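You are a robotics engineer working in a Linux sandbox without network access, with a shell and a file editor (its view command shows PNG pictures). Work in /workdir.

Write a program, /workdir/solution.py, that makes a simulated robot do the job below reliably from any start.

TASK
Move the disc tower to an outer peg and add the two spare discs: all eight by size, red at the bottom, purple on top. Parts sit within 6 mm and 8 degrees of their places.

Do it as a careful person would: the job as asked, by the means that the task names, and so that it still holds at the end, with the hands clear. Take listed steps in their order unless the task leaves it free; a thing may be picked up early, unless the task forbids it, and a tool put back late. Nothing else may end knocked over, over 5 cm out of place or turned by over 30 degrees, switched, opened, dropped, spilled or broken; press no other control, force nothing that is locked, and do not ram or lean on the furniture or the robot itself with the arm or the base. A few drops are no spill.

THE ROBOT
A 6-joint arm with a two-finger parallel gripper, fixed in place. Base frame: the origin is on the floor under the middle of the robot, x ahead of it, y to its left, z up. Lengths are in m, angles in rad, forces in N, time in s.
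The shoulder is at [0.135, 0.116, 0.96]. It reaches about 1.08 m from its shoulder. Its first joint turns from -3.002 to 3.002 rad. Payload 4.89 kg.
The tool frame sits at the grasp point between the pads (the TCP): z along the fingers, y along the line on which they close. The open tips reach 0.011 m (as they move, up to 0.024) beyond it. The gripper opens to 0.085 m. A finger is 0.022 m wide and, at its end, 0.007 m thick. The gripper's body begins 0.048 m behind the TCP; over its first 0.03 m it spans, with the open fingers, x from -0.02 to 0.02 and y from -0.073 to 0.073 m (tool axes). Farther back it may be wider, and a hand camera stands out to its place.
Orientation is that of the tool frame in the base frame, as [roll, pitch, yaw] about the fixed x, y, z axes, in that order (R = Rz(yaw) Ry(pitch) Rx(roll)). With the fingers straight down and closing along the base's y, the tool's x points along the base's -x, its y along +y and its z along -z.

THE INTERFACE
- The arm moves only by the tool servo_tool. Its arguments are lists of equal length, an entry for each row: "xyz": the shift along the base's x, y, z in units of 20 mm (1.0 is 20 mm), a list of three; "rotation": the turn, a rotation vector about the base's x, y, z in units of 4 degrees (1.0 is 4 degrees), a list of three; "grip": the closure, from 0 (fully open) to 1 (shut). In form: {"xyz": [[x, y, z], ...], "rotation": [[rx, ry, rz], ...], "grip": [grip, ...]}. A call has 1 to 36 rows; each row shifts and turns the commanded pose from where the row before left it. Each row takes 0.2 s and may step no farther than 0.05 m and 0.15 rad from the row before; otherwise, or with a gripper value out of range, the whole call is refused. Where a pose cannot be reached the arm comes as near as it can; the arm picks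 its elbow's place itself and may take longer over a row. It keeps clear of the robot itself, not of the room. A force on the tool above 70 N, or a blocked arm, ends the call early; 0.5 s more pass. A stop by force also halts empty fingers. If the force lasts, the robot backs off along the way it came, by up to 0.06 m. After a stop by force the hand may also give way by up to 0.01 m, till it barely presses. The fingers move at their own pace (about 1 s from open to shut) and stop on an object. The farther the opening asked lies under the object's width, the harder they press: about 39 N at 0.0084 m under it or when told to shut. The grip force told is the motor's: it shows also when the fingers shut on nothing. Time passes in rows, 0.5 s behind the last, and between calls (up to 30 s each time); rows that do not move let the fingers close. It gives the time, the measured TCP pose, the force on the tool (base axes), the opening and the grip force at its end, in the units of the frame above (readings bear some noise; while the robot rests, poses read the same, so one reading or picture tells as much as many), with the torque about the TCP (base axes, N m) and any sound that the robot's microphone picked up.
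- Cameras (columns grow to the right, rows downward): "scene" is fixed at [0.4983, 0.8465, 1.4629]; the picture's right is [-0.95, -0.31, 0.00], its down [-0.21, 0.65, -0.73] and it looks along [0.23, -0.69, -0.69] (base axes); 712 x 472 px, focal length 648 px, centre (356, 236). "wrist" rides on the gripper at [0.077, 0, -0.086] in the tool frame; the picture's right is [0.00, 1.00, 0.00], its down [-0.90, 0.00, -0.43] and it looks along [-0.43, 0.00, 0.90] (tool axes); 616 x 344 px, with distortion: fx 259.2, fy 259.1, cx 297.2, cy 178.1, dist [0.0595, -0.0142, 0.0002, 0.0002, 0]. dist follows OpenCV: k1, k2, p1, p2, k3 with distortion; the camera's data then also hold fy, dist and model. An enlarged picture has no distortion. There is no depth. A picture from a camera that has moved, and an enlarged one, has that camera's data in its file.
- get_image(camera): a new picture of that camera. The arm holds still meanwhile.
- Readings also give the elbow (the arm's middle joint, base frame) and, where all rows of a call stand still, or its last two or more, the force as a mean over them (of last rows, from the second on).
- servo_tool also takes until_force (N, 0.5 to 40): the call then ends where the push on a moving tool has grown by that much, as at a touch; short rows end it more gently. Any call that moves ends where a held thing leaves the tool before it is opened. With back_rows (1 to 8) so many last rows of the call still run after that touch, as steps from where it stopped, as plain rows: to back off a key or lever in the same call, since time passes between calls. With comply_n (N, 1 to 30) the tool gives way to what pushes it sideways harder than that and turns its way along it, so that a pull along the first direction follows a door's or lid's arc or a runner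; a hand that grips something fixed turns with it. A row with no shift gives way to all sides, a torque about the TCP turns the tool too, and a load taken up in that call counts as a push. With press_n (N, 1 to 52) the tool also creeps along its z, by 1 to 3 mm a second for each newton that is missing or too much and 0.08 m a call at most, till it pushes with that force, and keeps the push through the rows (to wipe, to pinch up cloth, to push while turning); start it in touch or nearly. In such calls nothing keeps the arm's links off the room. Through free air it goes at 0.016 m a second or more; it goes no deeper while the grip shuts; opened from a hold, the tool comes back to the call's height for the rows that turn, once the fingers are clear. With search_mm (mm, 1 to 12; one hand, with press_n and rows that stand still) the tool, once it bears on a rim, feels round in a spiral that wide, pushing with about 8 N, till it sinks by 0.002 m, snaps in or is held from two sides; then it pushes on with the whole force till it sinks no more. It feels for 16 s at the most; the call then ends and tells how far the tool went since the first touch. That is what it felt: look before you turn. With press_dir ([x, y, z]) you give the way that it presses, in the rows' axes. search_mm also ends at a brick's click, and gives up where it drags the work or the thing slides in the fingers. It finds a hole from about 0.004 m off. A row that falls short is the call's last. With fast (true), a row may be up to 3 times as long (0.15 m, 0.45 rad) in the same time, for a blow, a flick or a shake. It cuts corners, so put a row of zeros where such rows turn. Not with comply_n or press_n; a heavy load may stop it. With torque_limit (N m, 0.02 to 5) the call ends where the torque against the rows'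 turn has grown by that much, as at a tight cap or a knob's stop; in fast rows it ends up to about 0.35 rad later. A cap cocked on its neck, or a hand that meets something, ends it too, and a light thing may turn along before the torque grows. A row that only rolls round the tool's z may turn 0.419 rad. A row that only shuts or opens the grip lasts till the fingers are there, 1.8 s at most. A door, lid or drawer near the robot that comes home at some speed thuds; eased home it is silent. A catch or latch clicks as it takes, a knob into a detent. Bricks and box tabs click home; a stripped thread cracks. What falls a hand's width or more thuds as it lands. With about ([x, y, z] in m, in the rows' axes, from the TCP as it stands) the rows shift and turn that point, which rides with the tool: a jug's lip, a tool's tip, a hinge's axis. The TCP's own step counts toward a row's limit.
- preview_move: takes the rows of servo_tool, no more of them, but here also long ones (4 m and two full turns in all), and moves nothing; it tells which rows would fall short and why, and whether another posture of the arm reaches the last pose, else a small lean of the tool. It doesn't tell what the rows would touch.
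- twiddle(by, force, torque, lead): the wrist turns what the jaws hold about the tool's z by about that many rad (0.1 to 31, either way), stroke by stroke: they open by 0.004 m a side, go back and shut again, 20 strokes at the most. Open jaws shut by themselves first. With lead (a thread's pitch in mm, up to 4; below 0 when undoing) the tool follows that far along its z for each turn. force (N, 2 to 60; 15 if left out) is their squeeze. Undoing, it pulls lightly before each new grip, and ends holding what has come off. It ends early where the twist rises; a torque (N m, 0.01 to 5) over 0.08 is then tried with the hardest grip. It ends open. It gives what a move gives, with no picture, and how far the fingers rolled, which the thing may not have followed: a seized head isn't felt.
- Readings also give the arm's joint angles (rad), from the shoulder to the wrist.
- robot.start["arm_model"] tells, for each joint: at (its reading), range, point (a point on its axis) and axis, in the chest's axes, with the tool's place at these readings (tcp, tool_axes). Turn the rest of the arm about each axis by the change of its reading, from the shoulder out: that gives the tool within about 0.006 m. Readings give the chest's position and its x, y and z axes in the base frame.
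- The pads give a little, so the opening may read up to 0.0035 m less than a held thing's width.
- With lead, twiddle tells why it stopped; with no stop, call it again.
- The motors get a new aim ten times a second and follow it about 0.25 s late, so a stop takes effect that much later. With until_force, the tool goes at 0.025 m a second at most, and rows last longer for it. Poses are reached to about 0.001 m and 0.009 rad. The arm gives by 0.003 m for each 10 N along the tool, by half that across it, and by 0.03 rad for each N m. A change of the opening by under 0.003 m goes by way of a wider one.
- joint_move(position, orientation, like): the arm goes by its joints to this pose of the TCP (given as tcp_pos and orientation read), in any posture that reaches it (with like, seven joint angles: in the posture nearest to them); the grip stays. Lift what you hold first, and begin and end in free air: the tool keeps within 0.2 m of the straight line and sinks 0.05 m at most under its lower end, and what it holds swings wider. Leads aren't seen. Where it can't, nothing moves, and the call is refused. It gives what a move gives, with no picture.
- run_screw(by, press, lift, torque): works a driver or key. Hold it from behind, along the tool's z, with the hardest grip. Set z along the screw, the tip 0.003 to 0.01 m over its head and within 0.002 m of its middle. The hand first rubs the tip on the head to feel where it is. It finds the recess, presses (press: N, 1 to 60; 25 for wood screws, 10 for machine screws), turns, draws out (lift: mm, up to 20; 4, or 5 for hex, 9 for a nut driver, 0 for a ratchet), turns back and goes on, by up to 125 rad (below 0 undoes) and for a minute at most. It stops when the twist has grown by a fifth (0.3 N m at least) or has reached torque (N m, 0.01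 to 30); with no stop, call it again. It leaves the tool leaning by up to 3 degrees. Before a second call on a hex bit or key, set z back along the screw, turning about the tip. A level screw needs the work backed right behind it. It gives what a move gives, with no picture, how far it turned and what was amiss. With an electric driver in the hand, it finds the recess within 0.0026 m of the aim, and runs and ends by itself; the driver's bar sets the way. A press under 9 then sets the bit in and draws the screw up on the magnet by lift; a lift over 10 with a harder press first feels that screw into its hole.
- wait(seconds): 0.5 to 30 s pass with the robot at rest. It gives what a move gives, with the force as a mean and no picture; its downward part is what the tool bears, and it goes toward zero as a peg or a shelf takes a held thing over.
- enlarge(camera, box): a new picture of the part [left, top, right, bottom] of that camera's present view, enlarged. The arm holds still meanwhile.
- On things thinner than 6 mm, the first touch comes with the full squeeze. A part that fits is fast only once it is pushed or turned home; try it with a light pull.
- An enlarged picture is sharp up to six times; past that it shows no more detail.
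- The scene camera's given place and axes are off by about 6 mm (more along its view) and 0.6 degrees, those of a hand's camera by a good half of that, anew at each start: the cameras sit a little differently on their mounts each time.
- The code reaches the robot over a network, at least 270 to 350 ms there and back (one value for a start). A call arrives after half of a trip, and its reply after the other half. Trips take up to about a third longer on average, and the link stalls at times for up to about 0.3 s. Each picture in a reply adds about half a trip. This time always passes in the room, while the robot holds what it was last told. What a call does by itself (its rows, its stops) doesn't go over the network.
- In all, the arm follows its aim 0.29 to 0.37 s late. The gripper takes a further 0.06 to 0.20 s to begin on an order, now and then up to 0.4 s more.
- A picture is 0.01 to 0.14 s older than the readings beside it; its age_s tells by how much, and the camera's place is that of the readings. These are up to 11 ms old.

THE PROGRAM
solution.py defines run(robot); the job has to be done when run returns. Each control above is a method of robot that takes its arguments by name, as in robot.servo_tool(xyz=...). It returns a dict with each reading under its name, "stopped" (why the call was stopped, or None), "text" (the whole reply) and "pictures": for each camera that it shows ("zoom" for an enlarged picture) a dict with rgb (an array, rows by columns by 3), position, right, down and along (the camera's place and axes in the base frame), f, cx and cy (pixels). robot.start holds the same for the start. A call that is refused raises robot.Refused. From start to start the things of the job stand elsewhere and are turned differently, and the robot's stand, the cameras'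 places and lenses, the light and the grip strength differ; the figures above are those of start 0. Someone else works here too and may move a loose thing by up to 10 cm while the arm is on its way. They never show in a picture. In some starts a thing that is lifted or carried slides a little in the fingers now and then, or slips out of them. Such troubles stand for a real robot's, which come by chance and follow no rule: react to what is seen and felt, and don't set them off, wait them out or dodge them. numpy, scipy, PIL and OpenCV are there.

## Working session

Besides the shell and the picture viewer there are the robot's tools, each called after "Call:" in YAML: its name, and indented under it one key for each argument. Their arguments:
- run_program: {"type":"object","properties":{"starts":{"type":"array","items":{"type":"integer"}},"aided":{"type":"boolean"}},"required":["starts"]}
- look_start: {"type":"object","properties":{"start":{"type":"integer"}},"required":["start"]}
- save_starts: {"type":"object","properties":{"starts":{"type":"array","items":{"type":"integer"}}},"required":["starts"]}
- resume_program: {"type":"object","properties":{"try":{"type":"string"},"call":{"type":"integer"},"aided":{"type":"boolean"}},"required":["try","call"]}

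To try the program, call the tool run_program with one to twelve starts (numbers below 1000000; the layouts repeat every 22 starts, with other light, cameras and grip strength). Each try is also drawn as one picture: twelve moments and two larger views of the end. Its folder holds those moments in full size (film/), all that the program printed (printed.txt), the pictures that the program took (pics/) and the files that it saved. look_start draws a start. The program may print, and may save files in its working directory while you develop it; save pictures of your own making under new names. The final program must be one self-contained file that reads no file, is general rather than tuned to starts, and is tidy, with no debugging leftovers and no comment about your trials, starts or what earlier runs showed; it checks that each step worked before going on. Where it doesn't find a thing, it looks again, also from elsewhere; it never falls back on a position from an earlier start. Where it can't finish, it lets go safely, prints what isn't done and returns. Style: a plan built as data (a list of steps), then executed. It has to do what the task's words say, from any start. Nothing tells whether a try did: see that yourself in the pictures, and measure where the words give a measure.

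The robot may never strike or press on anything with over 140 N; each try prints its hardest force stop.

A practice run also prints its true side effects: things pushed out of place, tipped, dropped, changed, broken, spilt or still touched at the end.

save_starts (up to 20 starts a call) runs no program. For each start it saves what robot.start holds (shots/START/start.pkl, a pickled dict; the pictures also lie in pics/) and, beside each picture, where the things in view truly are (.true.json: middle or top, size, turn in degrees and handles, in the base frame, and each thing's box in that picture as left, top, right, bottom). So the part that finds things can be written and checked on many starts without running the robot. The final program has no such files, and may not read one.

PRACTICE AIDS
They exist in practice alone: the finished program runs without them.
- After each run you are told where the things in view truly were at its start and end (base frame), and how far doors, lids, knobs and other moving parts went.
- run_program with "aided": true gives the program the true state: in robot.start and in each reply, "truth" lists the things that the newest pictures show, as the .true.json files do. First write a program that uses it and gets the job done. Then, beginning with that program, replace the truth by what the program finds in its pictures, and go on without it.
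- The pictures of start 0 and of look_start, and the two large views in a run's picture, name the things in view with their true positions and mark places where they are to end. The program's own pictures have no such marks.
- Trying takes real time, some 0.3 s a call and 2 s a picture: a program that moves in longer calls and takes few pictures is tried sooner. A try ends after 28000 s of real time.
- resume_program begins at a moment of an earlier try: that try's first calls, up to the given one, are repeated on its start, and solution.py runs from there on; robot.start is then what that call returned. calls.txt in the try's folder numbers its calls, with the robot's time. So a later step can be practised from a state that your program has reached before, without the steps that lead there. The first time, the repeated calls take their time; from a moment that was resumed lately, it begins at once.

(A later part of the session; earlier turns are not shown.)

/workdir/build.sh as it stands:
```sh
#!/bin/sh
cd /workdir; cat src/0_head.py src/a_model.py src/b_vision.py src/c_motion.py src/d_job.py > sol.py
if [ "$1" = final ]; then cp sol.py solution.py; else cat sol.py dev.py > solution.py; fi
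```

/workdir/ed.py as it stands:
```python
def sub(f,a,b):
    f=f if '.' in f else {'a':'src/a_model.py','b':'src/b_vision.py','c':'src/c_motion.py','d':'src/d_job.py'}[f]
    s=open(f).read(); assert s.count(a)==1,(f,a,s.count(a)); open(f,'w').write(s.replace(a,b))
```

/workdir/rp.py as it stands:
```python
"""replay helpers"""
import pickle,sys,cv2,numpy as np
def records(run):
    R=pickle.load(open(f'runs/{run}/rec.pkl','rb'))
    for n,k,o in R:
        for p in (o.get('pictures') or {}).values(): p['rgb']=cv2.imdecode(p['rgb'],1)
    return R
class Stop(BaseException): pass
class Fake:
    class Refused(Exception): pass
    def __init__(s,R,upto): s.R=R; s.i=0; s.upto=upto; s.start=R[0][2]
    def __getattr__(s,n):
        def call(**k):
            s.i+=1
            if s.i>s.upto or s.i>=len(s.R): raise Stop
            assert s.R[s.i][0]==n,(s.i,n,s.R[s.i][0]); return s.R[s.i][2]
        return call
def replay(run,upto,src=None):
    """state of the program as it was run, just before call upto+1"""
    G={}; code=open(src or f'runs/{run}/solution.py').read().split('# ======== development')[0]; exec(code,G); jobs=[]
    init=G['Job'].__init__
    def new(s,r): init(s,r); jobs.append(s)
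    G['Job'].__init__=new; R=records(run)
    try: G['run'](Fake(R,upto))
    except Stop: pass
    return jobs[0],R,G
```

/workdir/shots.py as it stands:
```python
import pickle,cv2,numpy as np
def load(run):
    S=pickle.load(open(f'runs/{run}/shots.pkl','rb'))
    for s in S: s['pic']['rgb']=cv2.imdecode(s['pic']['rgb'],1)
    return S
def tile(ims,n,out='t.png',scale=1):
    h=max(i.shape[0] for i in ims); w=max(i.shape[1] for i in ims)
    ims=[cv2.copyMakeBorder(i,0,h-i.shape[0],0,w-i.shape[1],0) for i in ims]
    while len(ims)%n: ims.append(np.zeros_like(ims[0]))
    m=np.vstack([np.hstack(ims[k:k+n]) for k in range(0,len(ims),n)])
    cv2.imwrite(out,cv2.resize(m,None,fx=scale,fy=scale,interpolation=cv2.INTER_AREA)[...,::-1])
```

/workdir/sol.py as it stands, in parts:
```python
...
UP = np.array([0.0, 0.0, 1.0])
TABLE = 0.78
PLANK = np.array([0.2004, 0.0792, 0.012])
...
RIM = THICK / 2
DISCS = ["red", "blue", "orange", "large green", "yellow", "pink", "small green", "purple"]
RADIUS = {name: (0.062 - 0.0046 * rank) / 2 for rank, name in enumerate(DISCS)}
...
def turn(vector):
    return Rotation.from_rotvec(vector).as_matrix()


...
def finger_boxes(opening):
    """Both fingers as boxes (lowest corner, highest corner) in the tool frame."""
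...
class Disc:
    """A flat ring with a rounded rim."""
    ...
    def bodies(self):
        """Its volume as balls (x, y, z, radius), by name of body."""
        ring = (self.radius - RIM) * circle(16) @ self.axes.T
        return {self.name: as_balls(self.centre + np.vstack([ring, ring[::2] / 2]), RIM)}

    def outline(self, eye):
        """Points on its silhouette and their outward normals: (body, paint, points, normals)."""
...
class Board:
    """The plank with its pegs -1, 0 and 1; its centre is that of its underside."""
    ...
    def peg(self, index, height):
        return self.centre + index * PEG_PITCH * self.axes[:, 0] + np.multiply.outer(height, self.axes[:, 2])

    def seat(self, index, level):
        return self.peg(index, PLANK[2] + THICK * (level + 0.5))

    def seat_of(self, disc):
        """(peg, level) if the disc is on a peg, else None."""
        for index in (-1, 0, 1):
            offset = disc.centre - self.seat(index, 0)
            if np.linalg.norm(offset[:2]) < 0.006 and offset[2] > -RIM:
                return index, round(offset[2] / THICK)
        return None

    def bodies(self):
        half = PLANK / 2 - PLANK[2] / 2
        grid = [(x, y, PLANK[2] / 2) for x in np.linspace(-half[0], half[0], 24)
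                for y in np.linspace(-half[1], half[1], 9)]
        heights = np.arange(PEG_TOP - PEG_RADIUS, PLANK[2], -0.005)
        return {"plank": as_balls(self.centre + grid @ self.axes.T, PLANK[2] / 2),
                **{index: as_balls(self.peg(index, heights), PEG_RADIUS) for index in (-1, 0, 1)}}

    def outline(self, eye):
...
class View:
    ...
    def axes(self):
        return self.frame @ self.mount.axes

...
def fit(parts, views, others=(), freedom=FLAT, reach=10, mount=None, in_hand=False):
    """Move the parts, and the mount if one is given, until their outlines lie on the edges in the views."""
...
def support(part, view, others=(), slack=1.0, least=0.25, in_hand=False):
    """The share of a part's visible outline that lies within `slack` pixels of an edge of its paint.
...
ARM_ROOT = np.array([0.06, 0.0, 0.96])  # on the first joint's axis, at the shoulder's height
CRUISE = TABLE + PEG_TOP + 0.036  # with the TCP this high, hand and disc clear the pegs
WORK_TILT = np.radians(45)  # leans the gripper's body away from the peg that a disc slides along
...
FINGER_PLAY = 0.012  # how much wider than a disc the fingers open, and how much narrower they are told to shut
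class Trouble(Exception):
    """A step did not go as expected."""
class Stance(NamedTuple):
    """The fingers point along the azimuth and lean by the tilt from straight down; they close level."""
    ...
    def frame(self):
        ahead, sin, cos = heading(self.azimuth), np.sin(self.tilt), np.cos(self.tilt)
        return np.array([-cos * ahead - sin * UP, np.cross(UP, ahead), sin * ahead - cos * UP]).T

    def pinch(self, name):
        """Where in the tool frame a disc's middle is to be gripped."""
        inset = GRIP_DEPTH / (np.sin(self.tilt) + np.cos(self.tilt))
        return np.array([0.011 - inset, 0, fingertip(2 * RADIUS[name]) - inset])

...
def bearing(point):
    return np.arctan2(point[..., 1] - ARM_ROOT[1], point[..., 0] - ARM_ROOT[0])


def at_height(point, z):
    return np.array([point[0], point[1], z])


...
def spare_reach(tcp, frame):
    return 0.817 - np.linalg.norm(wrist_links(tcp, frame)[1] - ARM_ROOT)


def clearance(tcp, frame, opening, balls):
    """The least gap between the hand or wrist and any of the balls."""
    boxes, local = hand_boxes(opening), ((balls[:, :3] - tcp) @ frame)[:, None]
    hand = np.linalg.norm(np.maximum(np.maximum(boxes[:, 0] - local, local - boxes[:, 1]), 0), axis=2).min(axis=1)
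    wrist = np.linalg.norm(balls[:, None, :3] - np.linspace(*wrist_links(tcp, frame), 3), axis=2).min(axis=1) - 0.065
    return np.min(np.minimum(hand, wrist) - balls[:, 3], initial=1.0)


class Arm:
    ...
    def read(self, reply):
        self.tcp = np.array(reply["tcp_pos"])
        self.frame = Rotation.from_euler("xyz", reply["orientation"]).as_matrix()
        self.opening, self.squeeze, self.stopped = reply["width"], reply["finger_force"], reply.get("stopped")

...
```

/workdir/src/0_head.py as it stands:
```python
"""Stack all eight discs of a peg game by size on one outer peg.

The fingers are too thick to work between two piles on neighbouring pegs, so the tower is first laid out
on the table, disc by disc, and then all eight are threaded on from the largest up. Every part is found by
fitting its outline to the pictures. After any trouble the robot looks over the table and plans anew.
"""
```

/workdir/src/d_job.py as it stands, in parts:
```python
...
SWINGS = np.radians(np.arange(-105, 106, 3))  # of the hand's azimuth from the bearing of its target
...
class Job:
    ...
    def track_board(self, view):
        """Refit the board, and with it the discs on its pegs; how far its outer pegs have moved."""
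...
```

View /workdir/t.png

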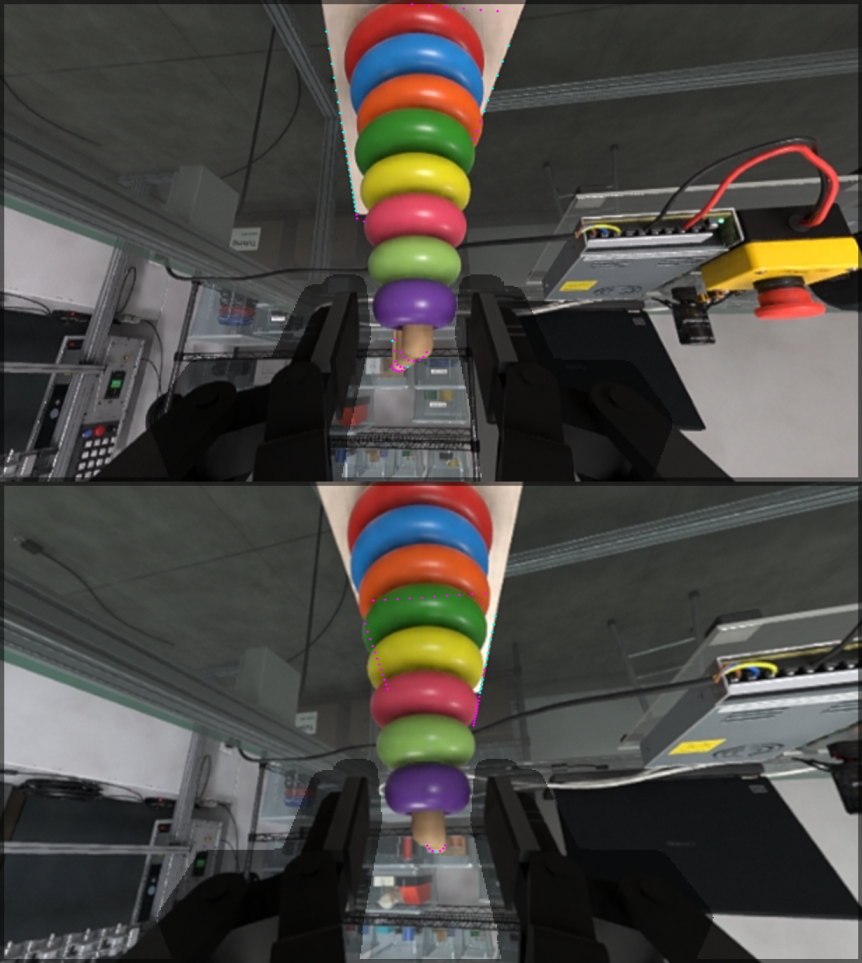

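```bash
cd /workdir; python - <<'E'
from ed import sub
sub('a','''    """The plank with its pegs -1, 0 and 1; its centre is that of its underside."""

    name = "board"

    def __init__(self, centre, axes):
        self.centre, self.axes = np.array(centre, float), axes
''','''    """The plank with its pegs -1, 0 and 1 and any discs given as its load; its centre is that of its underside."""

    name = "board"

    def __init__(self, centre, axes, load=()):
        self.centre, self.axes = np.array(centre, float), axes
        self.offsets = {disc.name: (disc.centre - self.centre) @ axes for disc in load}

    def load(self):
        return [Disc(name, self.centre + self.axes @ offset) for name, offset in self.offsets.items()]
''')
sub('a','''PEG_RADIUS) for index in (-1, 0, 1)}}
''','''PEG_RADIUS) for index in (-1, 0, 1)},
                **{disc.name: disc.bodies()[disc.name] for disc in self.load()}}
''')
sub('a','''        pieces = []
''','''        pieces = [piece for disc in self.load() for piece in disc.outline(eye)]
''')
sub('d','''        board, before = self.board, Board(self.board.centre, self.board.axes)
        riders = [disc for disc in self.discs.values() if disc.name != self.held and board.seat_of(disc)]
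        fit([board], [view], self.others(board), reach=12)
        if (support(board, view, self.others(board), slack=1.5, least=0.08) or 0) < 0.55:
            raise Trouble("the board is not where it was expected")
        for disc in riders:
            disc.centre = board.centre + board.axes @ before.axes.T @ (disc.centre - before.centre)
        return max(np.linalg.norm(board.peg(index, 0) - before.peg(index, 0)) for index in (-1, 1))
''','''        before = self.board
        load = [disc for disc in self.discs.values() if disc.name != self.held and before.seat_of(disc)]
        board, others = Board(before.centre, before.axes, load), [d for d in self.discs.values() if d not in load]
        fit([board], [view], others, reach=12)
        if (support(board, view, others, slack=2, least=0.08) or 0) < 0.55:
            raise Trouble("the board is not where it was expected")
        for disc, moved in zip(load, board.load()):
            disc.centre = moved.centre
        self.board = Board(board.centre, board.axes)
        return max(np.linalg.norm(board.peg(index, 0) - before.peg(index, 0)) for index in (-1, 1))
''')
E
./build.sh; cat > t18.py <<'E'
# replay runs with the new source, printing board tracking errors at the target peg
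import rp,sys,io,contextlib,numpy as np
for run in sys.argv[1:]:
    G={}; exec(open('sol.py').read(),G); R=rp.records(run); F=rp.Fake(R,10**6); out=[]
    tb=G['Job'].track_board; sp=G['support']; last={}
    def sup(*a,**k): last['s']=sp(*a,**k); return last['s']
    G['support']=sup
    def track(s,v):
        try: return tb(s,v)
        finally:
            T={t['name']:t for t in R[F.i][2]['truth']}; b=T.get('wooden peg board')
            e=(s.board.centre-b['centre'])[:2]*1e3 if b else [np.nan]*2
            out.append(f"{F.i}:{last['s'] or 0:.2f}({e[0]:.1f},{e[1]:.1f})")
    G['Job'].track_board=track
    try:
        with contextlib.redirect_stdout(io.StringIO()): G['run'](F)
    except (rp.Stop,AssertionError) as e: print('stop',F.i,len(R))
    print(run,' '.join(out))
E
python t18.py 014_start13 & python t18.py 014_start14 ; wait
```

```text
stop 25 262
014_start14 14:0.97(-0.6,0.1) 16:0.90(-0.5,-0.1)
stop 140 268
014_start13 14:0.97(0.2,-1.1) 16:0.91(0.0,-1.0) 29:0.95(0.0,-1.4) 31:0.89(-0.3,-0.7) 44:0.97(-0.3,-0.4) 46:0.91(-0.3,-0.2) 59:0.98(0.0,-0.4) 61:0.74(-0.2,-0.3) 74:0.99(-0.1,-0.4) 76:0.71(-0.7,-0.1) 89:0.97(-0.9,-0.5) 91:0.58(-0.9,-0.1) 112:0.94(0.2,-0.4) 120:0.82(0.4,0.0) 132:0.95(0.4,-0.8)
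```

```bash
cd /workdir; cat > t18.py <<'E'
# replay runs with their own source; beside each board tracking, try the new source's
import rp,sys,io,contextlib,numpy as np,copy
N={}; exec(open('sol.py').read(),N)
sp=N['support']; last={}
def sup(*a,**k): last['s']=sp(*a,**k); return last['s']
N['support']=sup
for run in sys.argv[1:]:
    G={}; exec(open(f'runs/{run}/solution.py').read().split('# ======== development')[0],G); R=rp.records(run); F=rp.Fake(R,10**6); out=[]
    tb=G['Job'].track_board
    def track(s,v):
        b={t['name']:t for t in R[F.i][2]['truth']}.get('wooden peg board'); res=[]
        for shift in ([0,0,0],s.board.axes[:,0]*.02,s.board.axes[:,1]*.02):
            j=N['Job'].__new__(N['Job']); j.held=s.held; j.board=N['Board'](s.board.centre+shift,s.board.axes); j.discs={n:N['Disc'](n,d.centre+(shift if s.board.seat_of(d) and n!=s.held else np.zeros(3)),d.axes) for n,d in s.discs.items()}
            w=N['View'](v.picture,v.mount,v.origin,v.frame); w.clear=v.clear
            try: j.track_board(w); e=np.linalg.norm((j.board.centre-b['centre'])[:2]*1e3) if b else np.nan
            except N['Trouble']: e=np.nan
            res.append(f"{last['s'] or 0:.2f}/{e:.1f}".replace('/nan','').replace('0.','.'))
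        out.append(f"{F.i}:"+','.join(res))
        return tb(s,v)
    G['Job'].track_board=track
    try:
        with contextlib.redirect_stdout(io.StringIO()): G['run'](F)
    except (rp.Stop,AssertionError) as e: print('stop',F.i,len(R))
    print(run,' '.join(out))
E
sed -i 's/least=0.08) or 0) < 0.55/least=0.08) or 0) < 0.45/' src/d_job.py; ./build.sh; python t18.py 014_start13 & python t18.py 014_start14 ; wait
```

```text
014_start13 14:.97/1.1,.06,.97/1.1 16:.91/1.0,.11,.92/1.0 29:.95/1.4,.07,.95/1.4 31:.88/.7,.14,.89/.7 44:.97/.5,.08,.97/.5 46:.91/.4,.17,.91/.4 59:.98/.4,.08,.98/.4 61:.74/.4,.16,.28 74:.99/.4,.09,.99/.4 76:.73/.7,.17,.39 89:.97/1.0,.10,.97/1.0 91:.58/.9,.13,.38 112:.94/.5,.14,.94/.5 120:.82/.4,.23,.50/18.0 132:.95/.9,.12,.95/.9 140:.77/.6,.21,.30 153:.97/.6,.11,.97/.6 160:.78/1.3,.17,.78/1.3 172:.95/.8,.10,.95/.8 178:.69/1.4,.15,.70/1.4 192:.88/1.7,.88/1.7,.19 199:.84/.3,.84/.4,.16 212:.79/.4,.79/.5,.16 218:.87/.7,.85/.7,.15 230:.85/.4,.85/.4,.10 236:.84/.5,.83/.5,.10 249:.87/.6,.86/.6,.13 256:.86/.8,.86/.8,.11
014_start14 14:.97/.6,.07,.97/.6 16:.90/.5,.11,.90/.5 29:.96/.6,.08,.95/.6 31:.86/.8,.14,.86/.8 43:.97/.7,.08,.97/.7 45:.83/.7,.14,.83/.7 57:.98/.7,.08,.98/.7 59:.66/.9,.12,.65/.9 71:.99/1.0,.10,.99/1.0 73:.77/1.0,.18,.36 85:.97/.1,.12,.98/.1 87:.68/1.6,.24,.38 107:.97/.6,.15,.97/.6 113:.84/.7,.22,.53/16.1 126:.99/1.0,.08,.30 132:.90/1.8,.23,.91/1.8 144:.99/.8,.99/.8,.08 150:.93/1.4,.93/1.4,.93/1.4 163:.99/.8,.99/.8,.08 169:.92/1.5,.87/1.4,.91/1.5 181:.98/.2,.98/.2,.05 187:.95/.8,.92/.7,.10 199:.99/.1,.99/.1,.06 205:.92/.7,.91/.7,.15 217:.95/.2,.95/.3,.08 223:.88/.3,.88/.2,.09 235:.95/.5,.95/.5,.06 241:.90/.2,.90/.2,.10
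```

Call:
run_program:
  starts: [26,28,29,30,31,32,33,34]
  aided: true

```text
start 26: the program ran to its end; ended at 631 s after 257 calls; force stops 0; side effects: none; picture: runs/015_start26/film.png
truly, at the start (base frame, m): wooden peg board middle [0.712, 0.466, 0.852], turned -69.0 degrees; red disc middle [0.533, 0.588, 0.788], turned 101.0 degrees; blue disc middle [0.712, 0.465, 0.8], turned -67.0 degrees; orange disc middle [0.712, 0.466, 0.815], turned -50.0 degrees; large green disc middle [0.712, 0.465, 0.831], turned -33.0 degrees; yellow disc middle [0.713, 0.465, 0.846], turned -16.0 degrees; pink disc middle [0.711, 0.466, 0.861], turned 1.0 degrees; small green disc middle [0.713, 0.466, 0.876], turned 18.0 degrees; purple disc middle [0.795, 0.34, 0.788], turned 20.0 degrees
truly, at the end (base frame, m): wooden peg board middle [0.714, 0.467, 0.852], turned -69.0 degrees; red disc middle [0.739, 0.403, 0.8], turned 85.0 degrees; blue disc middle [0.739, 0.402, 0.815], turned -56.0 degrees; orange disc middle [0.74, 0.403, 0.831], turned -41.0 degrees; large green disc middle [0.74, 0.403, 0.846], turned -18.0 degrees; yellow disc middle [0.739, 0.404, 0.861], turned -7.0 degrees; pink disc middle [0.739, 0.404, 0.876], turned 9.0 degrees; small green disc middle [0.738, 0.404, 0.892], turned 28.0 degrees; purple disc middle [0.738, 0.404, 0.907], turned -2.0 degrees; terminal cover middle [0.626, 0.721, 0.816], turned to -0.0 degrees (shut 0.0, open 85.0); mains cord middle [0.951, 0.567, 0.783]; red stop button middle [0.571, 0.816, 0.869], slid to 0.0 (shut 0.0, open 0.004); power unit middle [0.642, 0.804, 0.818], turned -45.0 degrees
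truly, parts that move: terminal cover turns from 0 (shut) to 85 (open) degrees: -0 at the start, -0 to -0 on the way, -0 at the end; red stop button slides from 0 (shut) to 4 (open) mm: 0 at the start, 0 to 0 on the way, 0 at the end
Done: all eight discs are on an outer peg, by size.

start 28: the program ran to its end; ended at 658 s after 272 calls; force stops 0; side effects: none; picture: runs/015_start28/film.png
truly, at the start (base frame, m): wooden peg board middle [0.783, 0.455, 0.852], turned -50.0 degrees; red disc middle [0.656, 0.568, 0.788], turned 111.0 degrees; blue disc middle [0.783, 0.454, 0.8], turned -48.0 degrees; orange disc middle [0.784, 0.455, 0.815], turned -31.0 degrees; large green disc middle [0.783, 0.454, 0.831], turned -14.0 degrees; yellow disc middle [0.784, 0.455, 0.846], turned 3.0 degrees; pink disc middle [0.783, 0.455, 0.861], turned 20.0 degrees; small green disc middle [0.784, 0.455, 0.876], turned 37.0 degrees; purple disc middle [0.758, 0.348, 0.788], turned 76.0 degrees
truly, at the end (base frame, m): wooden peg board middle [0.784, 0.455, 0.852], turned -50.0 degrees; red disc middle [0.74, 0.507, 0.8], turned 94.0 degrees; blue disc middle [0.74, 0.507, 0.815], turned -52.0 degrees; orange disc middle [0.74, 0.507, 0.831], turned -37.0 degrees; large green disc middle [0.74, 0.506, 0.846], turned -9.0 degrees; yellow disc middle [0.739, 0.507, 0.861], turned 1.0 degrees; pink disc middle [0.739, 0.506, 0.876], turned 13.0 degrees; small green disc middle [0.739, 0.506, 0.892], turned 51.0 degrees; purple disc middle [0.739, 0.506, 0.907], turned 85.0 degrees; mains cord middle [1.057, 0.603, 0.783]
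truly, parts that move: terminal cover turns from 0 (shut) to 85 (open) degrees: -0 at the start, -0 to -0 on the way, -0 at the end; red stop button slides from 0 (shut) to 4 (open) mm: 0 at the start, 0 to 0 on the way, 0 at the end
Done: all eight discs are on an outer peg, by size.

start 29: the program ran to its end; ended at 659 s after 259 calls; force stops 0; side effects: none; picture: runs/015_start29/film.png
truly, at the start (base frame, m): wooden peg board middle [0.807, 0.324, 0.852], turned -125.0 degrees; red disc middle [0.606, 0.458, 0.788], turned 123.0 degrees; blue disc middle [0.807, 0.324, 0.8], turned -123.0 degrees; orange disc middle [0.808, 0.324, 0.815], turned -106.0 degrees; large green disc middle [0.807, 0.324, 0.831], turned -89.0 degrees; yellow disc middle [0.807, 0.324, 0.846], turned -72.0 degrees; pink disc middle [0.807, 0.325, 0.861], turned -55.0 degrees; small green disc middle [0.808, 0.324, 0.876], turned -38.0 degrees; purple disc middle [0.731, 0.183, 0.788], turned 129.0 degrees
truly, at the end (base frame, m): wooden peg board middle [0.808, 0.326, 0.852], turned -125.0 degrees; red disc middle [0.767, 0.271, 0.8], turned -155.0 degrees; blue disc middle [0.769, 0.271, 0.815], turned -30.0 degrees; orange disc middle [0.769, 0.271, 0.831], turned -19.0 degrees; large green disc middle [0.768, 0.271, 0.846], turned 1.0 degrees; yellow disc middle [0.768, 0.271, 0.861], turned -9.0 degrees; pink disc middle [0.768, 0.271, 0.876], turned 0.0 degrees; small green disc middle [0.767, 0.27, 0.892], turned 16.0 degrees; purple disc middle [0.769, 0.272, 0.907], turned 135.0 degrees; mains cord middle [1.021, 0.497, 0.783]; terminal cover middle [0.697, 0.65, 0.816], turned to -0.0 degrees (shut 0.0, open 85.0)
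truly, parts that move: terminal cover turns from 0 (shut) to 85 (open) degrees: -0 at the start, -0 to -0 on the way, -0 at the end; red stop button slides from 0 (shut) to 4 (open) mm: 0 at the start, 0 to 0 on the way, 0 at the end
Done: all eight discs are on an outer peg, by size.

start 30: the program ran to its end; ended at 762 s after 299 calls; force stops 0; side effects: none; picture: runs/015_start30/film.png
truly, at the start (base frame, m): wooden peg board middle [0.766, 0.51, 0.852], turned -70.0 degrees; red disc middle [0.556, 0.588, 0.788], turned 63.0 degrees; blue disc middle [0.765, 0.51, 0.8], turned -67.0 degrees; orange disc middle [0.766, 0.511, 0.815], turned -50.0 degrees; large green disc middle [0.765, 0.51, 0.831], turned -33.0 degrees; yellow disc middle [0.766, 0.51, 0.846], turned -16.0 degrees; pink disc middle [0.765, 0.511, 0.861], turned 1.0 degrees; small green disc middle [0.766, 0.51, 0.876], turned 18.0 degrees; purple disc middle [0.833, 0.328, 0.788], turned 78.0 degrees
truly, at the end (base frame, m): wooden peg board middle [0.766, 0.51, 0.852], turned -70.0 degrees; red disc middle [0.789, 0.445, 0.8], turned 107.0 degrees; blue disc middle [0.789, 0.445, 0.815], turned 6.0 degrees; orange disc middle [0.787, 0.445, 0.831], turned 19.0 degrees; large green disc middle [0.788, 0.445, 0.846], turned 48.0 degrees; yellow disc middle [0.787, 0.445, 0.861], turned 53.0 degrees; pink disc middle [0.787, 0.445, 0.876], turned 71.0 degrees; small green disc middle [0.788, 0.445, 0.892], turned 76.0 degrees; purple disc middle [0.788, 0.445, 0.907], turned -3.0 degrees; terminal cover middle [0.662, 0.756, 0.816], turned to -0.0 degrees (shut 0.0, open 85.0); mains cord middle [0.986, 0.603, 0.783]; red stop button middle [0.606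, 0.851, 0.869], slid to 0.0 (shut 0.0, open 0.004); power unit middle [0.678, 0.839, 0.818], turned -45.0 degrees; black capacitor middle [0.691, 0.915, 0.863], turned -45.0 degrees
truly, parts that move: terminal cover turns from 0 (shut) to 85 (open) degrees: -0 at the start, -0 to -0 on the way, -0 at the end; red stop button slides from 0 (shut) to 4 (open) mm: 0 at the start, 0 to 0 on the way, 0 at the end
Trouble: the hand can't get at the yellow disc.
Done: all eight discs are on an outer peg, by size.

start 31: the program ran to its end; ended at 629 s after 255 calls; force stops 0; side effects: none; picture: runs/015_start31/film.png
truly, at the start (base frame, m): wooden peg board middle [0.759, 0.482, 0.852], turned -167.0 degrees; red disc middle [0.583, 0.634, 0.788], turned -110.0 degrees; blue disc middle [0.759, 0.482, 0.8], turned -165.0 degrees; orange disc middle [0.76, 0.481, 0.815], turned -148.0 degrees; large green disc middle [0.759, 0.482, 0.831], turned -131.0 degrees; yellow disc middle [0.759, 0.481, 0.846], turned -114.0 degrees; pink disc middle [0.76, 0.482, 0.861], turned -97.0 degrees; small green disc middle [0.759, 0.481, 0.876], turned -80.0 degrees; purple disc middle [0.918, 0.397, 0.788], turned 161.0 degrees
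truly, at the end (base frame, m): wooden peg board middle [0.759, 0.482, 0.852], turned -167.0 degrees; red disc middle [0.692, 0.467, 0.8], turned -143.0 degrees; blue disc middle [0.693, 0.467, 0.815], turned 134.0 degrees; orange disc middle [0.693, 0.468, 0.831], turned 142.0 degrees; large green disc middle [0.694, 0.468, 0.846], turned 162.0 degrees; yellow disc middle [0.693, 0.467, 0.861], turned 173.0 degrees; pink disc middle [0.693, 0.467, 0.876], turned -163.0 degrees; small green disc middle [0.692, 0.467, 0.892], turned -142.0 degrees; purple disc middle [0.692, 0.467, 0.907], turned 172.0 degrees; terminal cover middle [0.732, 0.756, 0.816], turned to -0.0 degrees (shut 0.0, open 85.0); mains cord middle [1.057, 0.603, 0.783]
truly, parts that move: terminal cover turns from 0 (shut) to 85 (open) degrees: -0 at the start, -0 to -0 on the way, -0 at the end; red stop button slides from 0 (shut) to 4 (open) mm: 0 at the start, 0 to 0 on the way, 0 at the end
Done: all eight discs are on an outer peg, by size.

start 32: the program ran to its end; ended at 610 s after 254 calls; force stops 0; side effects: none; picture: runs/015_start32/film.png
truly, at the start (base frame, m): wooden peg board middle [0.768, 0.498, 0.852], turned 154.0 degrees; red disc middle [0.587, 0.657, 0.788], turned 143.0 degrees; blue disc middle [0.768, 0.499, 0.8], turned 156.0 degrees; orange disc middle [0.768, 0.498, 0.815], turned 173.0 degrees; large green disc middle [0.768, 0.499, 0.831], turned -170.0 degrees; yellow disc middle [0.768, 0.498, 0.846], turned -153.0 degrees; pink disc middle [0.769, 0.499, 0.861], turned -136.0 degrees; small green disc middle [0.768, 0.498, 0.876], turned -119.0 degrees; purple disc middle [0.719, 0.371, 0.788], turned 56.0 degrees
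truly, at the end (base frame, m): wooden peg board middle [0.768, 0.498, 0.852], turned 154.0 degrees; red disc middle [0.707, 0.528, 0.8], turned 130.0 degrees; blue disc middle [0.707, 0.528, 0.815], turned 124.0 degrees; orange disc middle [0.707, 0.529, 0.831], turned 151.0 degrees; large green disc middle [0.707, 0.529, 0.846], turned 159.0 degrees; yellow disc middle [0.707, 0.529, 0.861], turned -179.0 degrees; pink disc middle [0.707, 0.529, 0.876], turned -154.0 degrees; small green disc middle [0.706, 0.528, 0.892], turned -142.0 degrees; purple disc middle [0.707, 0.528, 0.907], turned 66.0 degrees; mains cord middle [0.986, 0.673, 0.783]; terminal cover middle [0.662, 0.827, 0.816], turned to -0.0 degrees (shut 0.0, open 85.0)
truly, parts that move: terminal cover turns from 0 (shut) to 85 (open) degrees: -0 at the start, -0 to -0 on the way, -0 at the end; red stop button slides from 0 (shut) to 4 (open) mm: 0 at the start, 0 to 0 on the way, 0 at the end
Done: all eight discs are on an outer peg, by size.

start 33: the program ran to its end; ended at 628 s after 255 calls; force stops 0; side effects: none; picture: runs/015_start33/film.png
truly, at the start (base frame, m): wooden peg board middle [0.682, 0.426, 0.852], turned -39.0 degrees; red disc middle [0.553, 0.561, 0.788], turned 142.0 degrees; blue disc middle [0.682, 0.425, 0.8], turned -36.0 degrees; orange disc middle [0.682, 0.426, 0.815], turned -19.0 degrees; large green disc middle [0.682, 0.425, 0.831], turned -2.0 degrees; yellow disc middle [0.682, 0.426, 0.846], turned 15.0 degrees; pink disc middle [0.681, 0.426, 0.861], turned 32.0 degrees; small green disc middle [0.682, 0.426, 0.876], turned 49.0 degrees; purple disc middle [0.824, 0.265, 0.788], turned 134.0 degrees
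truly, at the end (base frame, m): wooden peg board middle [0.681, 0.426, 0.852], turned -38.0 degrees; red disc middle [0.627, 0.467, 0.8], turned 85.0 degrees; blue disc middle [0.626, 0.466, 0.815], turned -73.0 degrees; orange disc middle [0.626, 0.467, 0.831], turned -57.0 degrees; large green disc middle [0.625, 0.467, 0.846], turned -36.0 degrees; yellow disc middle [0.626, 0.467, 0.861], turned -44.0 degrees; pink disc middle [0.626, 0.467, 0.876], turned 5.0 degrees; small green disc middle [0.625, 0.467, 0.892], turned 27.0 degrees; purple disc middle [0.625, 0.467, 0.907], turned 143.0 degrees; terminal cover middle [0.662, 0.686, 0.816], turned to -0.0 degrees (shut 0.0, open 85.0); red stop button middle [0.606, 0.781, 0.869], slid to 0.0 (shut 0.0, open 0.004); mains cord middle [0.986, 0.532, 0.783]; power unit middle [0.678, 0.768, 0.818], turned -45.0 degrees
truly, parts that move: terminal cover turns from 0 (shut) to 85 (open) degrees: -0 at the start, -0 to -0 on the way, -0 at the end; red stop button slides from 0 (shut) to 4 (open) mm: 0 at the start, 0 to 0 on the way, 0 at the end
Done: all eight discs are on an outer peg, by size.

start 34: the program ran to its end; ended at 938 s after 343 calls; force stops 0; side effects: none; picture: runs/015_start34/film.png
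truly, at the start (base frame, m): wooden peg board middle [0.713, 0.373, 0.852], turned 157.0 degrees; red disc middle [0.517, 0.435, 0.788], turned -155.0 degrees; blue disc middle [0.713, 0.373, 0.8], turned 159.0 degrees; orange disc middle [0.713, 0.372, 0.815], turned 176.0 degrees; large green disc middle [0.713, 0.373, 0.831], turned -167.0 degrees; yellow disc middle [0.712, 0.372, 0.846], turned -150.0 degrees; pink disc middle [0.714, 0.373, 0.861], turned -133.0 degrees; small green disc middle [0.713, 0.372, 0.876], turned -116.0 degrees; purple disc middle [0.744, 0.195, 0.788], turned -83.0 degrees
truly, at the end (base frame, m): wooden peg board middle [0.713, 0.376, 0.852], turned 157.0 degrees; red disc middle [0.65, 0.403, 0.8], turned -134.0 degrees; blue disc middle [0.65, 0.402, 0.815], turned 65.0 degrees; orange disc middle [0.649, 0.402, 0.831], turned 76.0 degrees; large green disc middle [0.649, 0.401, 0.846], turned 93.0 degrees; yellow disc middle [0.734, 0.418, 0.796], turned 24.0 degrees; pink disc middle [0.793, 0.253, 0.788], turned -164.0 degrees; small green disc middle [0.731, 0.277, 0.788], turned -159.0 degrees; purple disc middle [0.744, 0.195, 0.788], turned -83.0 degrees; terminal cover middle [0.662, 0.615, 0.816], turned to -0.0 degrees (shut 0.0, open 85.0); mains cord middle [0.986, 0.461, 0.783]; red stop button middle [0.606, 0.71, 0.869], slid to 0.0 (shut 0.0, open 0.004); power unit middle [0.678, 0.698, 0.818], turned -45.0 degrees
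truly, parts that move: terminal cover turns from 0 (shut) to 85 (open) degrees: -0 at the start, -0 to -0 on the way, -0 at the end; red stop button slides from 0 (shut) to 4 (open) mm: 0 at the start, 0 to 0 on the way, 0 at the end
Trouble: the yellow disc has slipped out of the fingers.
Trouble: the hand can't get at the yellow disc.
Trouble: the hand can't get at the yellow disc.
Trouble: the hand can't get at the yellow disc.
Trouble: the hand can't get at the yellow disc.
Trouble: the hand can't get at the yellow disc.
Trouble: the hand can't get at the yellow disc.
Trouble: the hand can't get at the yellow disc.
Trouble: the hand can't get at the yellow disc.
Trouble: the hand can't get at the yellow disc.
Trouble: the hand can't get at the yellow disc.
Trouble: the hand can't get at the yellow disc.
Trouble: the hand can't get at the yellow disc.
Trouble: the hand can't get at the yellow disc.
Not done. Not stacked: yellow, pink, small green, purple. Not found: none.
```

```bash
cd /workdir; grep -m1 -B9 -A24 "TROUBLE" runs/015_start34/log.txt | grep -v "find [^y]" | grep -v "move True" | cut -c1-190; echo; grep -B6 -A3 "TROUBLE" runs/015_start30/log.txt | cut -c1-150; grep "spot\|PICKED" runs/015_start30/log.txt | cut -c8-70 | paste - - | head -14; python - <<'E'
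import rp,cv2,numpy as np
R=rp.records('015_start34'); P=[r[2]['pictures']['wrist']['rgb'] for r in R if 'wrist' in (r[2].get('pictures') or {})][-5:]
cv2.imwrite('t.png',np.vstack([np.hstack(P[1:3]),np.hstack(P[3:5])])[...,::-1])
print([t for r in R[-6:] for t in r[2].get('truth',[]) if t['name']=='yellow disc'][-1])
E
```

```text
 472.0 PICKED yellow tilt 45 swing 72 w 0.4
 477.2 held yellow True off [1.7, -0.5, -0.7] lean 0.1 sup 0.89  err [0.0, 0.0, -0.1] truetilt 0 # 192
 477.2 board 0.8 sup 0.75  err [-0.9, -0.2] truetilt 0 # 192
 482.8    settle [-0.0, 0.4, 0.3]
 491.7    move False [-0.9, -1.0, 6.6] F [0.0, 0.4, 1.2] w 0.0312 0.3 stopped in row 9: the force on the tool changed by as much as was asked; the commanded pose now lies on the row's line, 
 491.7 TROUBLE set_down the yellow disc has slipped out of the fingers # 199 sup 0.75
 511.5    find yellow ([1.0, 1.0, 0.54, 0.54, 0.99], 'share', [0.38, 0.59, 0.11, 0.27, 0.19])
 511.5 SURVEY # 210 board [712.7, 375.2] 156.9  err [-0.3, -0.8] truetilt 0 mount [82.8, -3.0, -85.2] spots 3599 tall 168
 511.5       purple [744.3, 193.9, 787.7] 0.0 None  err [0.3, -1.1, -0.3] truetilt 0
 511.5       small green [730.7, 276.4, 787.7] 0.0 None  err [-0.3, -0.6, -0.3] truetilt 0
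 511.5       pink [793.4, 252.0, 787.7] 0.0 None  err [0.4, -1.0, -0.3] truetilt 0
 511.5       yellow [734.7, 418.7, 795.5] 39.8 None  err [0.7, 0.7, -0.5] truetilt 38
 511.5       large green [649.5, 400.6, 845.7] 0.0 (1, 3)  err [0.5, -0.4, -0.3] truetilt 0
 511.5       orange [649.3, 402.2, 830.4] 0.0 (1, 2)  err [0.3, 0.2, -0.6] truetilt 0
 511.5       blue [649.8, 402.2, 815.0] 0.0 (1, 1)  err [-0.2, 0.2, 0.0] truetilt 0
 511.5       red [650.3, 402.7, 799.7] 0.0 (1, 0)  err [0.3, -0.3, -0.3] truetilt 0
 527.9 TROUBLE pick the hand can't get at the yellow disc # 211 sup None

 720.2       pink [773.5, 443.9, 794.2] 41.5 None  err [-13.5, -1.1, -81.8] truetilt 0
 720.2       yellow [762.3, 831.6, 823.7] 17.1 None  err [-24.7, 386.6, -37.3] truetilt 0
 720.2       large green [845.6, 418.9, 789.6] 26.8 None  err [57.6, -26.1, -56.4] truetilt 0
 720.2       orange [818.4, 428.2, 799.0] 14.9 None  err [31.4, -16.8, -32.0] truetilt 0
 720.2       blue [487.8, 1276.5, 793.2] 32.8 None  err [-301.2, 831.5, -21.8] truetilt 0
 720.2       red [642.7, 928.6, 797.7] 11.2 None  err [-146.3, 483.6, -2.3] truetilt 0
 745.0 TROUBLE pick the hand can't get at the yellow disc # 289 sup 0.42
 748.1    move True [-0.8, -0.9, -0.2] F [0.3, 0.3, -0.2] w 0.0552 0.1 
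 751.3    move True [-1.0, -2.4, 0.6] F [0.4, -0.4, 0.4] w 0.0552 0.1 
 754.3    move True [-1.4, -1.0, 0.5] F [0.5, -0.8, 0.2] w 0.0552 0.0 
SURVEY # 11 board [765.7, 510.1] 110.1  err [-0.3, 0.1] truetil	PICKED small green tilt 45 swing -15 w 0.1
spot small green [669.7, 534.1] swing -15	PICKED pink tilt 45 swing -15 w 0.0
spot pink [613.7, 502.1] swing -15	PICKED yellow tilt 45 swing -15 w -0.1
spot yellow [901.7, 470.1] swing 60	PICKED large green tilt 45 swing -15 w 0.7
spot large green [917.7, 398.1] swing 60	PICKED orange tilt 45 swing -15 w -0.4
spot orange [861.7, 558.1] swing 60	PICKED blue tilt 45 swing -15 w 0.4
spot blue [501.7, 678.1] swing -15	PICKED red tilt 45 swing 0 w -0.7
PICKED blue tilt 45 swing -15 w 0.7	PICKED orange tilt 45 swing 60 w -0.7
PICKED large green tilt 45 swing 54 w -0.1	PICKED yellow tilt 45 swing 60 w 0.0
PICKED pink tilt 45 swing -15 w -0.7	PICKED small green tilt 45 swing -15 w 0.2
PICKED purple tilt 45 swing 90 w -0.3	SURVEY # 288 board [742.7, 574.0] 109.9  err [-23.3, 64.0] true
SURVEY # 299 board [765.7, 509.5] 109.9  err [-0.3, -0.5] truet	
{'name': 'yellow disc', 'centre': [0.734, 0.418, 0.796], 'size': [0.044, 0.044, 0.015], 'yaw': 24.0, 'tilt': 38, 'foot_top_z': [0.771, 0.821]}
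```

View /workdir/t.png

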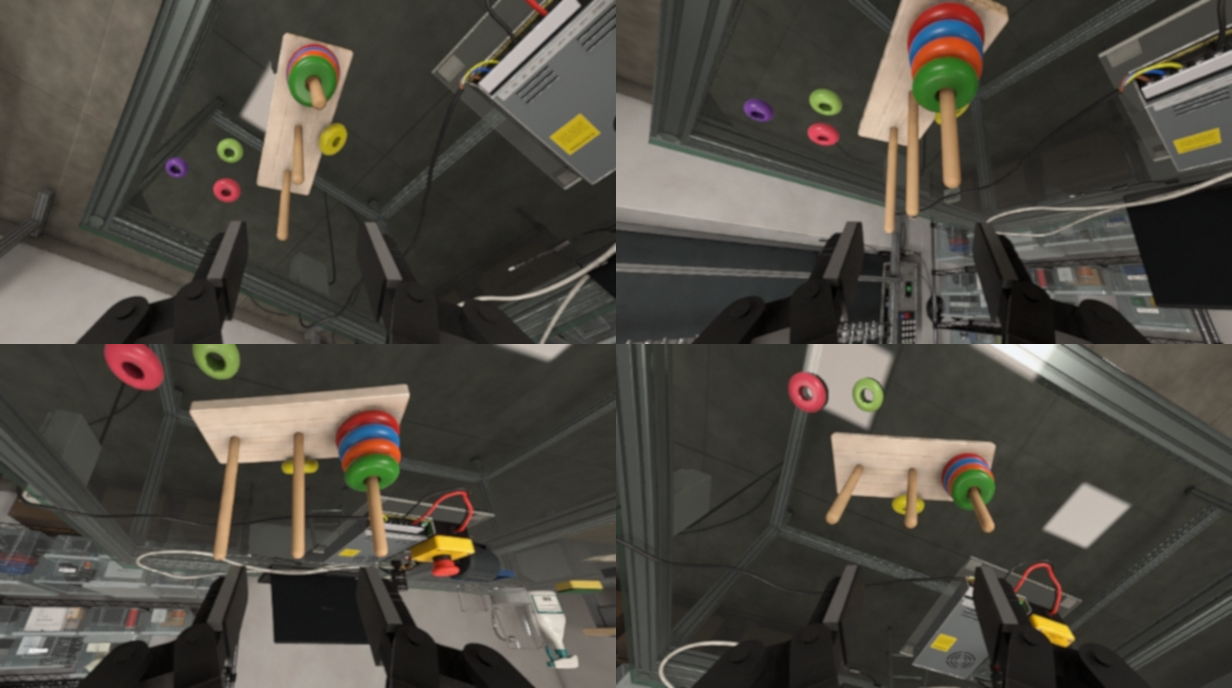

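```bash
cd /workdir; python - <<'E'
import rp,cv2,numpy as np
R=rp.records('015_start34')
for i in range(186,200):
    n,k,o=R[i]; print(i,n,len(k.get('xyz',[])),o.get('clock'),o.get('tcp_pos'),o.get('force'),o.get('width'),o.get('finger_force'),(o.get('stopped') or '')[:40],o.get('sound',''))
print(R[195][2]['text'][:900])
E
ls runs/015_start34/film; sed -n 193,200p runs/015_start34/calls.txt | cut -c1-150
```

```text
186 get_image 0 None None None None None  
187 servo_tool 1 466.7 [0.666, 0.2918, 0.8027] [0.2, -0.2, 0.5] 0.0552 0.0  
188 servo_tool 1 468.5 [0.6662, 0.2915, 0.8036] [-0.9, -0.5, 3.5] 0.044 40.2  
189 servo_tool 13 472.0 [0.6646, 0.2931, 0.9581] [0.5, -0.6, -0.2] 0.044 39.0  
190 servo_tool 21 477.2 [0.6424, 0.4031, 0.9601] [0.1, 0.3, -0.2] 0.044 39.3  
191 get_image 0 None None None None None  
192 enlarge 0 None None None None None  
193 servo_tool 1 479.6 [0.6398, 0.4032, 0.9532] [-1.3, -0.7, 0.4] 0.0424 36.4  
194 servo_tool 1 480.5 [0.6399, 0.4031, 0.9532] [0.7, -0.2, 0.0] 0.0312 0.1 stopped in row 1: the held thing left th 
195 servo_tool 1 481.7 [0.6391, 0.4038, 0.9531] [0.4, 0.3, -0.4] 0.0312 0.0  
196 servo_tool 1 482.8 [0.6399, 0.4047, 0.9542] [0.4, -0.1, 0.1] 0.0312 0.0  
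197 servo_tool 12 486.1 [0.6398, 0.4029, 0.9314] [0.4, -1.0, 0.1] 0.0312 0.0  
198 servo_tool 5 489.1 [0.6403, 0.4021, 0.8818] [-0.2, -0.3, 1.1] 0.0312 0.1  
199 servo_tool 16 491.7 [0.639, 0.4033, 0.8779] [0.0, 0.4, 1.2] 0.0312 0.3 stopped in row 9: the force on the tool  
clock: 481.7
tcp_pos: [0.6391, 0.4038, 0.9531]
orientation: [-3.135, 0.784, 3.063]
force: [0.4, 0.3, -0.4]
wrist_torque: [-0.01, 0.0, 0.01]
width: 0.0312
finger_force: 0.0
joint angles: [0.565, 0.506, 0.0, 1.82, 2.997, 2.014, 0.49]
elbow: [0.2262, 0.1168, 1.3335]
joints allow a turn about the tool's z of: [2.443, -3.491]
chest position: [0.0001, 0.0001, 0.9599]
chest axes: [[1.0, 0.0, 0.0], [0.0, 1.0, 0.0], [0.0, 0.0, 1.0]]
00_0s.png
01_21s.png
02_76s.png
03_105s.png
04_159s.png
05_203s.png
06_292s.png
07_367s.png
08_528s.png
09_662s.png
10_873s.png
11_938s.png
193 479.6 s servo_tool
194 480.5 s servo_tool
195 481.7 s servo_tool
196 482.8 s servo_tool
197 486.1 s servo_tool
198 489.1 s servo_tool
199 491.7 s servo_tool
200 494.2 s servo_tool
```

```bash
cd /workdir; grep "   find\|SURVEY" runs/015_start30/log.txt | sed -n 10,26p | sed "s/'share.*//" | cut -c8-170; echo; cat > marks.py <<'E'
import sys,ast,collections,numpy as np,glob
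D=collections.defaultdict(list)
for f in sys.argv[1:]:
    for l in open(f):
        if '   find' not in l: continue
        l=l.split('   find ')[1].strip()
        if l.endswith('None'): print(f,l); continue
        n,r=l.split(' (',1); m,_,s=ast.literal_eval('('+r); m=sorted(x for x in m if x is not None); D[n].append((round(float(np.mean(m[-3:])),2),len(m),m[0]))
for n in D: print(n,len(D[n]),sorted(D[n])[:5],'fewest',sorted(D[n],key=lambda t:t[1])[:3],'worst view',sorted(t[2] for t in D[n])[:4])
E
python marks.py runs/014*/log.txt runs/015_start{26,28,29,31,32,33}/log.txt runs/013*/log.txt
```

```text
   find purple None
   find purple None
   find purple None
   find purple None
   find purple None
   find purple None
   find small green None
   find small green ([0.12, 0.13, 0.01, 0.22, None, 0.59, 0.42, None, 0.17, 0.1, 0.1, None, 0.0, 0.58, 0.48, 0.49, 0.4], 
   find pink ([0.39, 0.33, 0.64, 0.41, 0.3, 0.57, 0.48, 0.31, 0.2, None, None, None, None, 0.58, 0.51, 0.52, 0.47], 
   find yellow ([0.58, 0.5, 0.35, None, 0.73, 0.54, None, None, 0.52, 0.44, 0.51, 0.32, 0.5, 0.0, None, 0.52, None], 
   find large green None
   find large green ([0.0, 0.28, 0.08, 0.0, 0.0, 0.56, None, 0.0, 0.0, None, None, 0.0, None, 0.17, 0.0, 0.62, None, 0.59, None], 
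   find orange ([0.03, 0.07, 0.18, 0.06, 0.0, 0.71, None, 0.04, 0.11, None, None, None, None, 0.12, 0.03, 0.71, None, 0.71, None], 
   find blue ([None, None, None, 0.0, None, 0.85, None, None, None, None, 0.64, None, None, None, None, 0.87, None, 0.82, None], 
   find red ([0.04, None, None, 0.0, None, None, 0.9, None, 0.0, 0.04, 0.0, None, 0.0, 0.05, None, None, 0.88, None, 0.92], 
SURVEY # 288 board [742.7, 574.0] 109.9  err [-23.3, 64.0] truetilt 0 mount [77.7, 1.4, -84.1] spots 4600 tall 156
   find purple ([0.98, 1.0, 1.0, 1.0, 1.0], 

runs/014_start14/log.txt blue None
runs/014_start14/log.txt blue None
purple 37 [(0.89, 3, 0.77), (0.95, 3, 0.86), (0.96, 3, 0.89), (0.96, 5, 0.73), (0.97, 3, 0.91)] fewest [(0.89, 3, 0.77), (0.97, 3, 0.91), (0.99, 3, 0.98)] worst view [0.0, 0.0, 0.0, 0.0]
small green 37 [(0.88, 5, 0.65), (0.92, 5, 0.7), (0.95, 5, 0.56), (0.96, 5, 0.82), (0.96, 5, 0.83)] fewest [(1.0, 4, 0.82), (0.98, 5, 0.87), (0.92, 5, 0.7)] worst view [0.56, 0.57, 0.65, 0.68]
pink 37 [(0.79, 5, 0.0), (0.8, 5, 0.02), (0.81, 5, 0.0), (0.82, 5, 0.0), (0.83, 5, 0.0)] fewest [(0.96, 4, 0.0), (1.0, 4, 1.0), (0.87, 5, 0.03)] worst view [0.0, 0.0, 0.0, 0.0]
yellow 37 [(0.84, 3, 0.67), (0.89, 5, 0.03), (0.89, 5, 0.03), (0.9, 5, 0.0), (0.9, 5, 0.15)] fewest [(0.84, 3, 0.67), (1.0, 4, 1.0), (0.93, 5, 0.47)] worst view [0.0, 0.03, 0.03, 0.09]
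large green 37 [(0.81, 2, 0.62), (0.86, 5, 0.0), (0.89, 5, 0.02), (0.9, 5, 0.45), (0.9, 5, 0.71)] fewest [(0.81, 2, 0.62), (0.94, 5, 0.56), (0.93, 5, 0.62)] worst view [0.0, 0.0, 0.02, 0.06]
orange 37 [(0.64, 2, 0.38), (0.93, 5, 0.51), (0.94, 5, 0.71), (0.96, 5, 0.0), (0.96, 5, 0.26)] fewest [(0.64, 2, 0.38), (0.97, 5, 0.81), (0.97, 5, 0.7)] worst view [0.0, 0.26, 0.3, 0.38]
blue 37 [(0.78, 4, 0.0), (0.8, 5, 0.0), (0.82, 5, 0.0), (0.82, 5, 0.0), (0.83, 5, 0.0)] fewest [(0.85, 4, 0.02), (0.78, 4, 0.0), (0.87, 5, 0.15)] worst view [0.0, 0.0, 0.0, 0.0]
red 37 [(0.65, 3, 0.14), (0.66, 4, 0.06), (0.83, 5, 0.3), (0.84, 5, 0.0), (0.84, 5, 0.18)] fewest [(0.99, 2, 0.98), (1.0, 3, 1.0), (0.98, 3, 0.97)] worst view [0.0, 0.0, 0.0, 0.0]
```

```bash
cd /workdir; cat > t19.py <<'E'
from h import *
import glob,types
boards=[]
for s in range(22):
    T={t['name']:t for t in json.load(open(glob.glob(f'shots/{s}/pics/*scene.true.json')[0]))} if 0 else None
for s in range(22):
    f=glob.glob(f'shots/{s}/**/*scene*.true.json',recursive=True)[0]; J=json.load(open(f)); J=J if isinstance(J,list) else J.get('things',J)
    b=[t for t in J if t['name']=='wooden peg board'][0]; boards.append(Board(np.r_[b['centre'][:2],TABLE],turn(UP*np.radians(b['yaw']))))
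rng=np.random.default_rng(0)
def cases(b,n,peg):
    r=RADIUS[n]; u,v=b.axes[:,0],b.axes[:,1]
    for s in (-1,1):
        x=rng.uniform(-.09,.09); a=.5
        yield 'lean',Disc(n,b.centre+u*x+v*s*(.0396+.35*r)+UP*(RIM+(r-RIM)*np.sin(a)),turn(-s*a*u))
        yield 'beside',Disc(n,b.centre+u*rng.uniform(-.1,.1)+v*s*(.0396+r+.002)+UP*RIM)
    yield 'plank',Disc(n,b.centre+u*(-peg*rng.uniform(.02,.048))+v*rng.uniform(-.034,.034)+UP*(PLANK[2]+RIM))
def feasible(d,balls,tilts,swings,rolls=(0,),play=FINGER_PLAY,least=.002):
    balls=balls[balls[:,2]+balls[:,3]>d.centre[2]-RIM+.002]
    for t in tilts:
      for w in swings:
        for ro in rolls:
            st=Stance(bearing(d.centre)+w,t); F=st.frame()@turn(ro*UP)
            if abs(F[:,1]@d.axes[:,2])>.35: continue
            tcp=d.centre-F@st.pinch(d.name)
            if min(spare_reach(tcp,F),spare_reach(at_height(tcp,CRUISE),F))<.006: continue
            if ro and min((tcp+np.array(list(itertools.product(*bx.T)))@F.T)[:,2].min() for bx in finger_boxes(2*d.radius+play))<TABLE-.001: continue
            if clearance(tcp,F,2*d.radius+play,balls)>least: return True
    return False
if __name__=='__main__':
  import collections
  C=collections.defaultdict(list)
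  W=np.radians(np.arange(-170,171,5))
  for b in boards:
    peg=min((-1,1),key=lambda i:np.linalg.norm(b.peg(i,0)-ARM_ROOT))
    for k in (1,4,7):
        n=DISCS[k]; parts=[b]+[Disc(m,b.seat(peg,l)) for l,m in enumerate(DISCS[:k])]
        balls=np.vstack([x for p in parts for x in p.bodies().values()])
        for kind,d in cases(b,n,peg):
            mine=d.bodies()[n]
            if (np.linalg.norm(mine[:,None,:3]-balls[:,:3],axis=2)-RIM-balls[:,3]).min()<-.003: continue
            a=feasible(d,balls,(WORK_TILT,.45,.1),SWINGS[::2]); 
            c=a or feasible(d,balls,(WORK_TILT,.45,.25,.1,0),W)
            e=c or feasible(d,balls,(1.0,.9,.6,-.15,-.3,-.5),W)
            f=e or feasible(d,balls,(WORK_TILT,.45,.25,.1,0,1.0),W,play=.006,least=0)
            g=f or feasible(d,balls,(.2,.45,.7),W[::2],rolls=np.radians([-90,-60,-30,30,60,90]))
            C[kind].append((a,c,e,f,g))
  for k,v in C.items(): print(k,len(v),np.mean(v,axis=0).round(2))
E
time python t19.py
```

```text
lean 77 [0.65 0.78 0.78 0.81 0.9 ]
beside 132 [0.83 0.87 0.88 0.89 0.89]
plank 64 [0.33 0.34 0.45 0.55 0.58]
real	0m51.190s
user	0m45.388s
sys	0m0.172s
```

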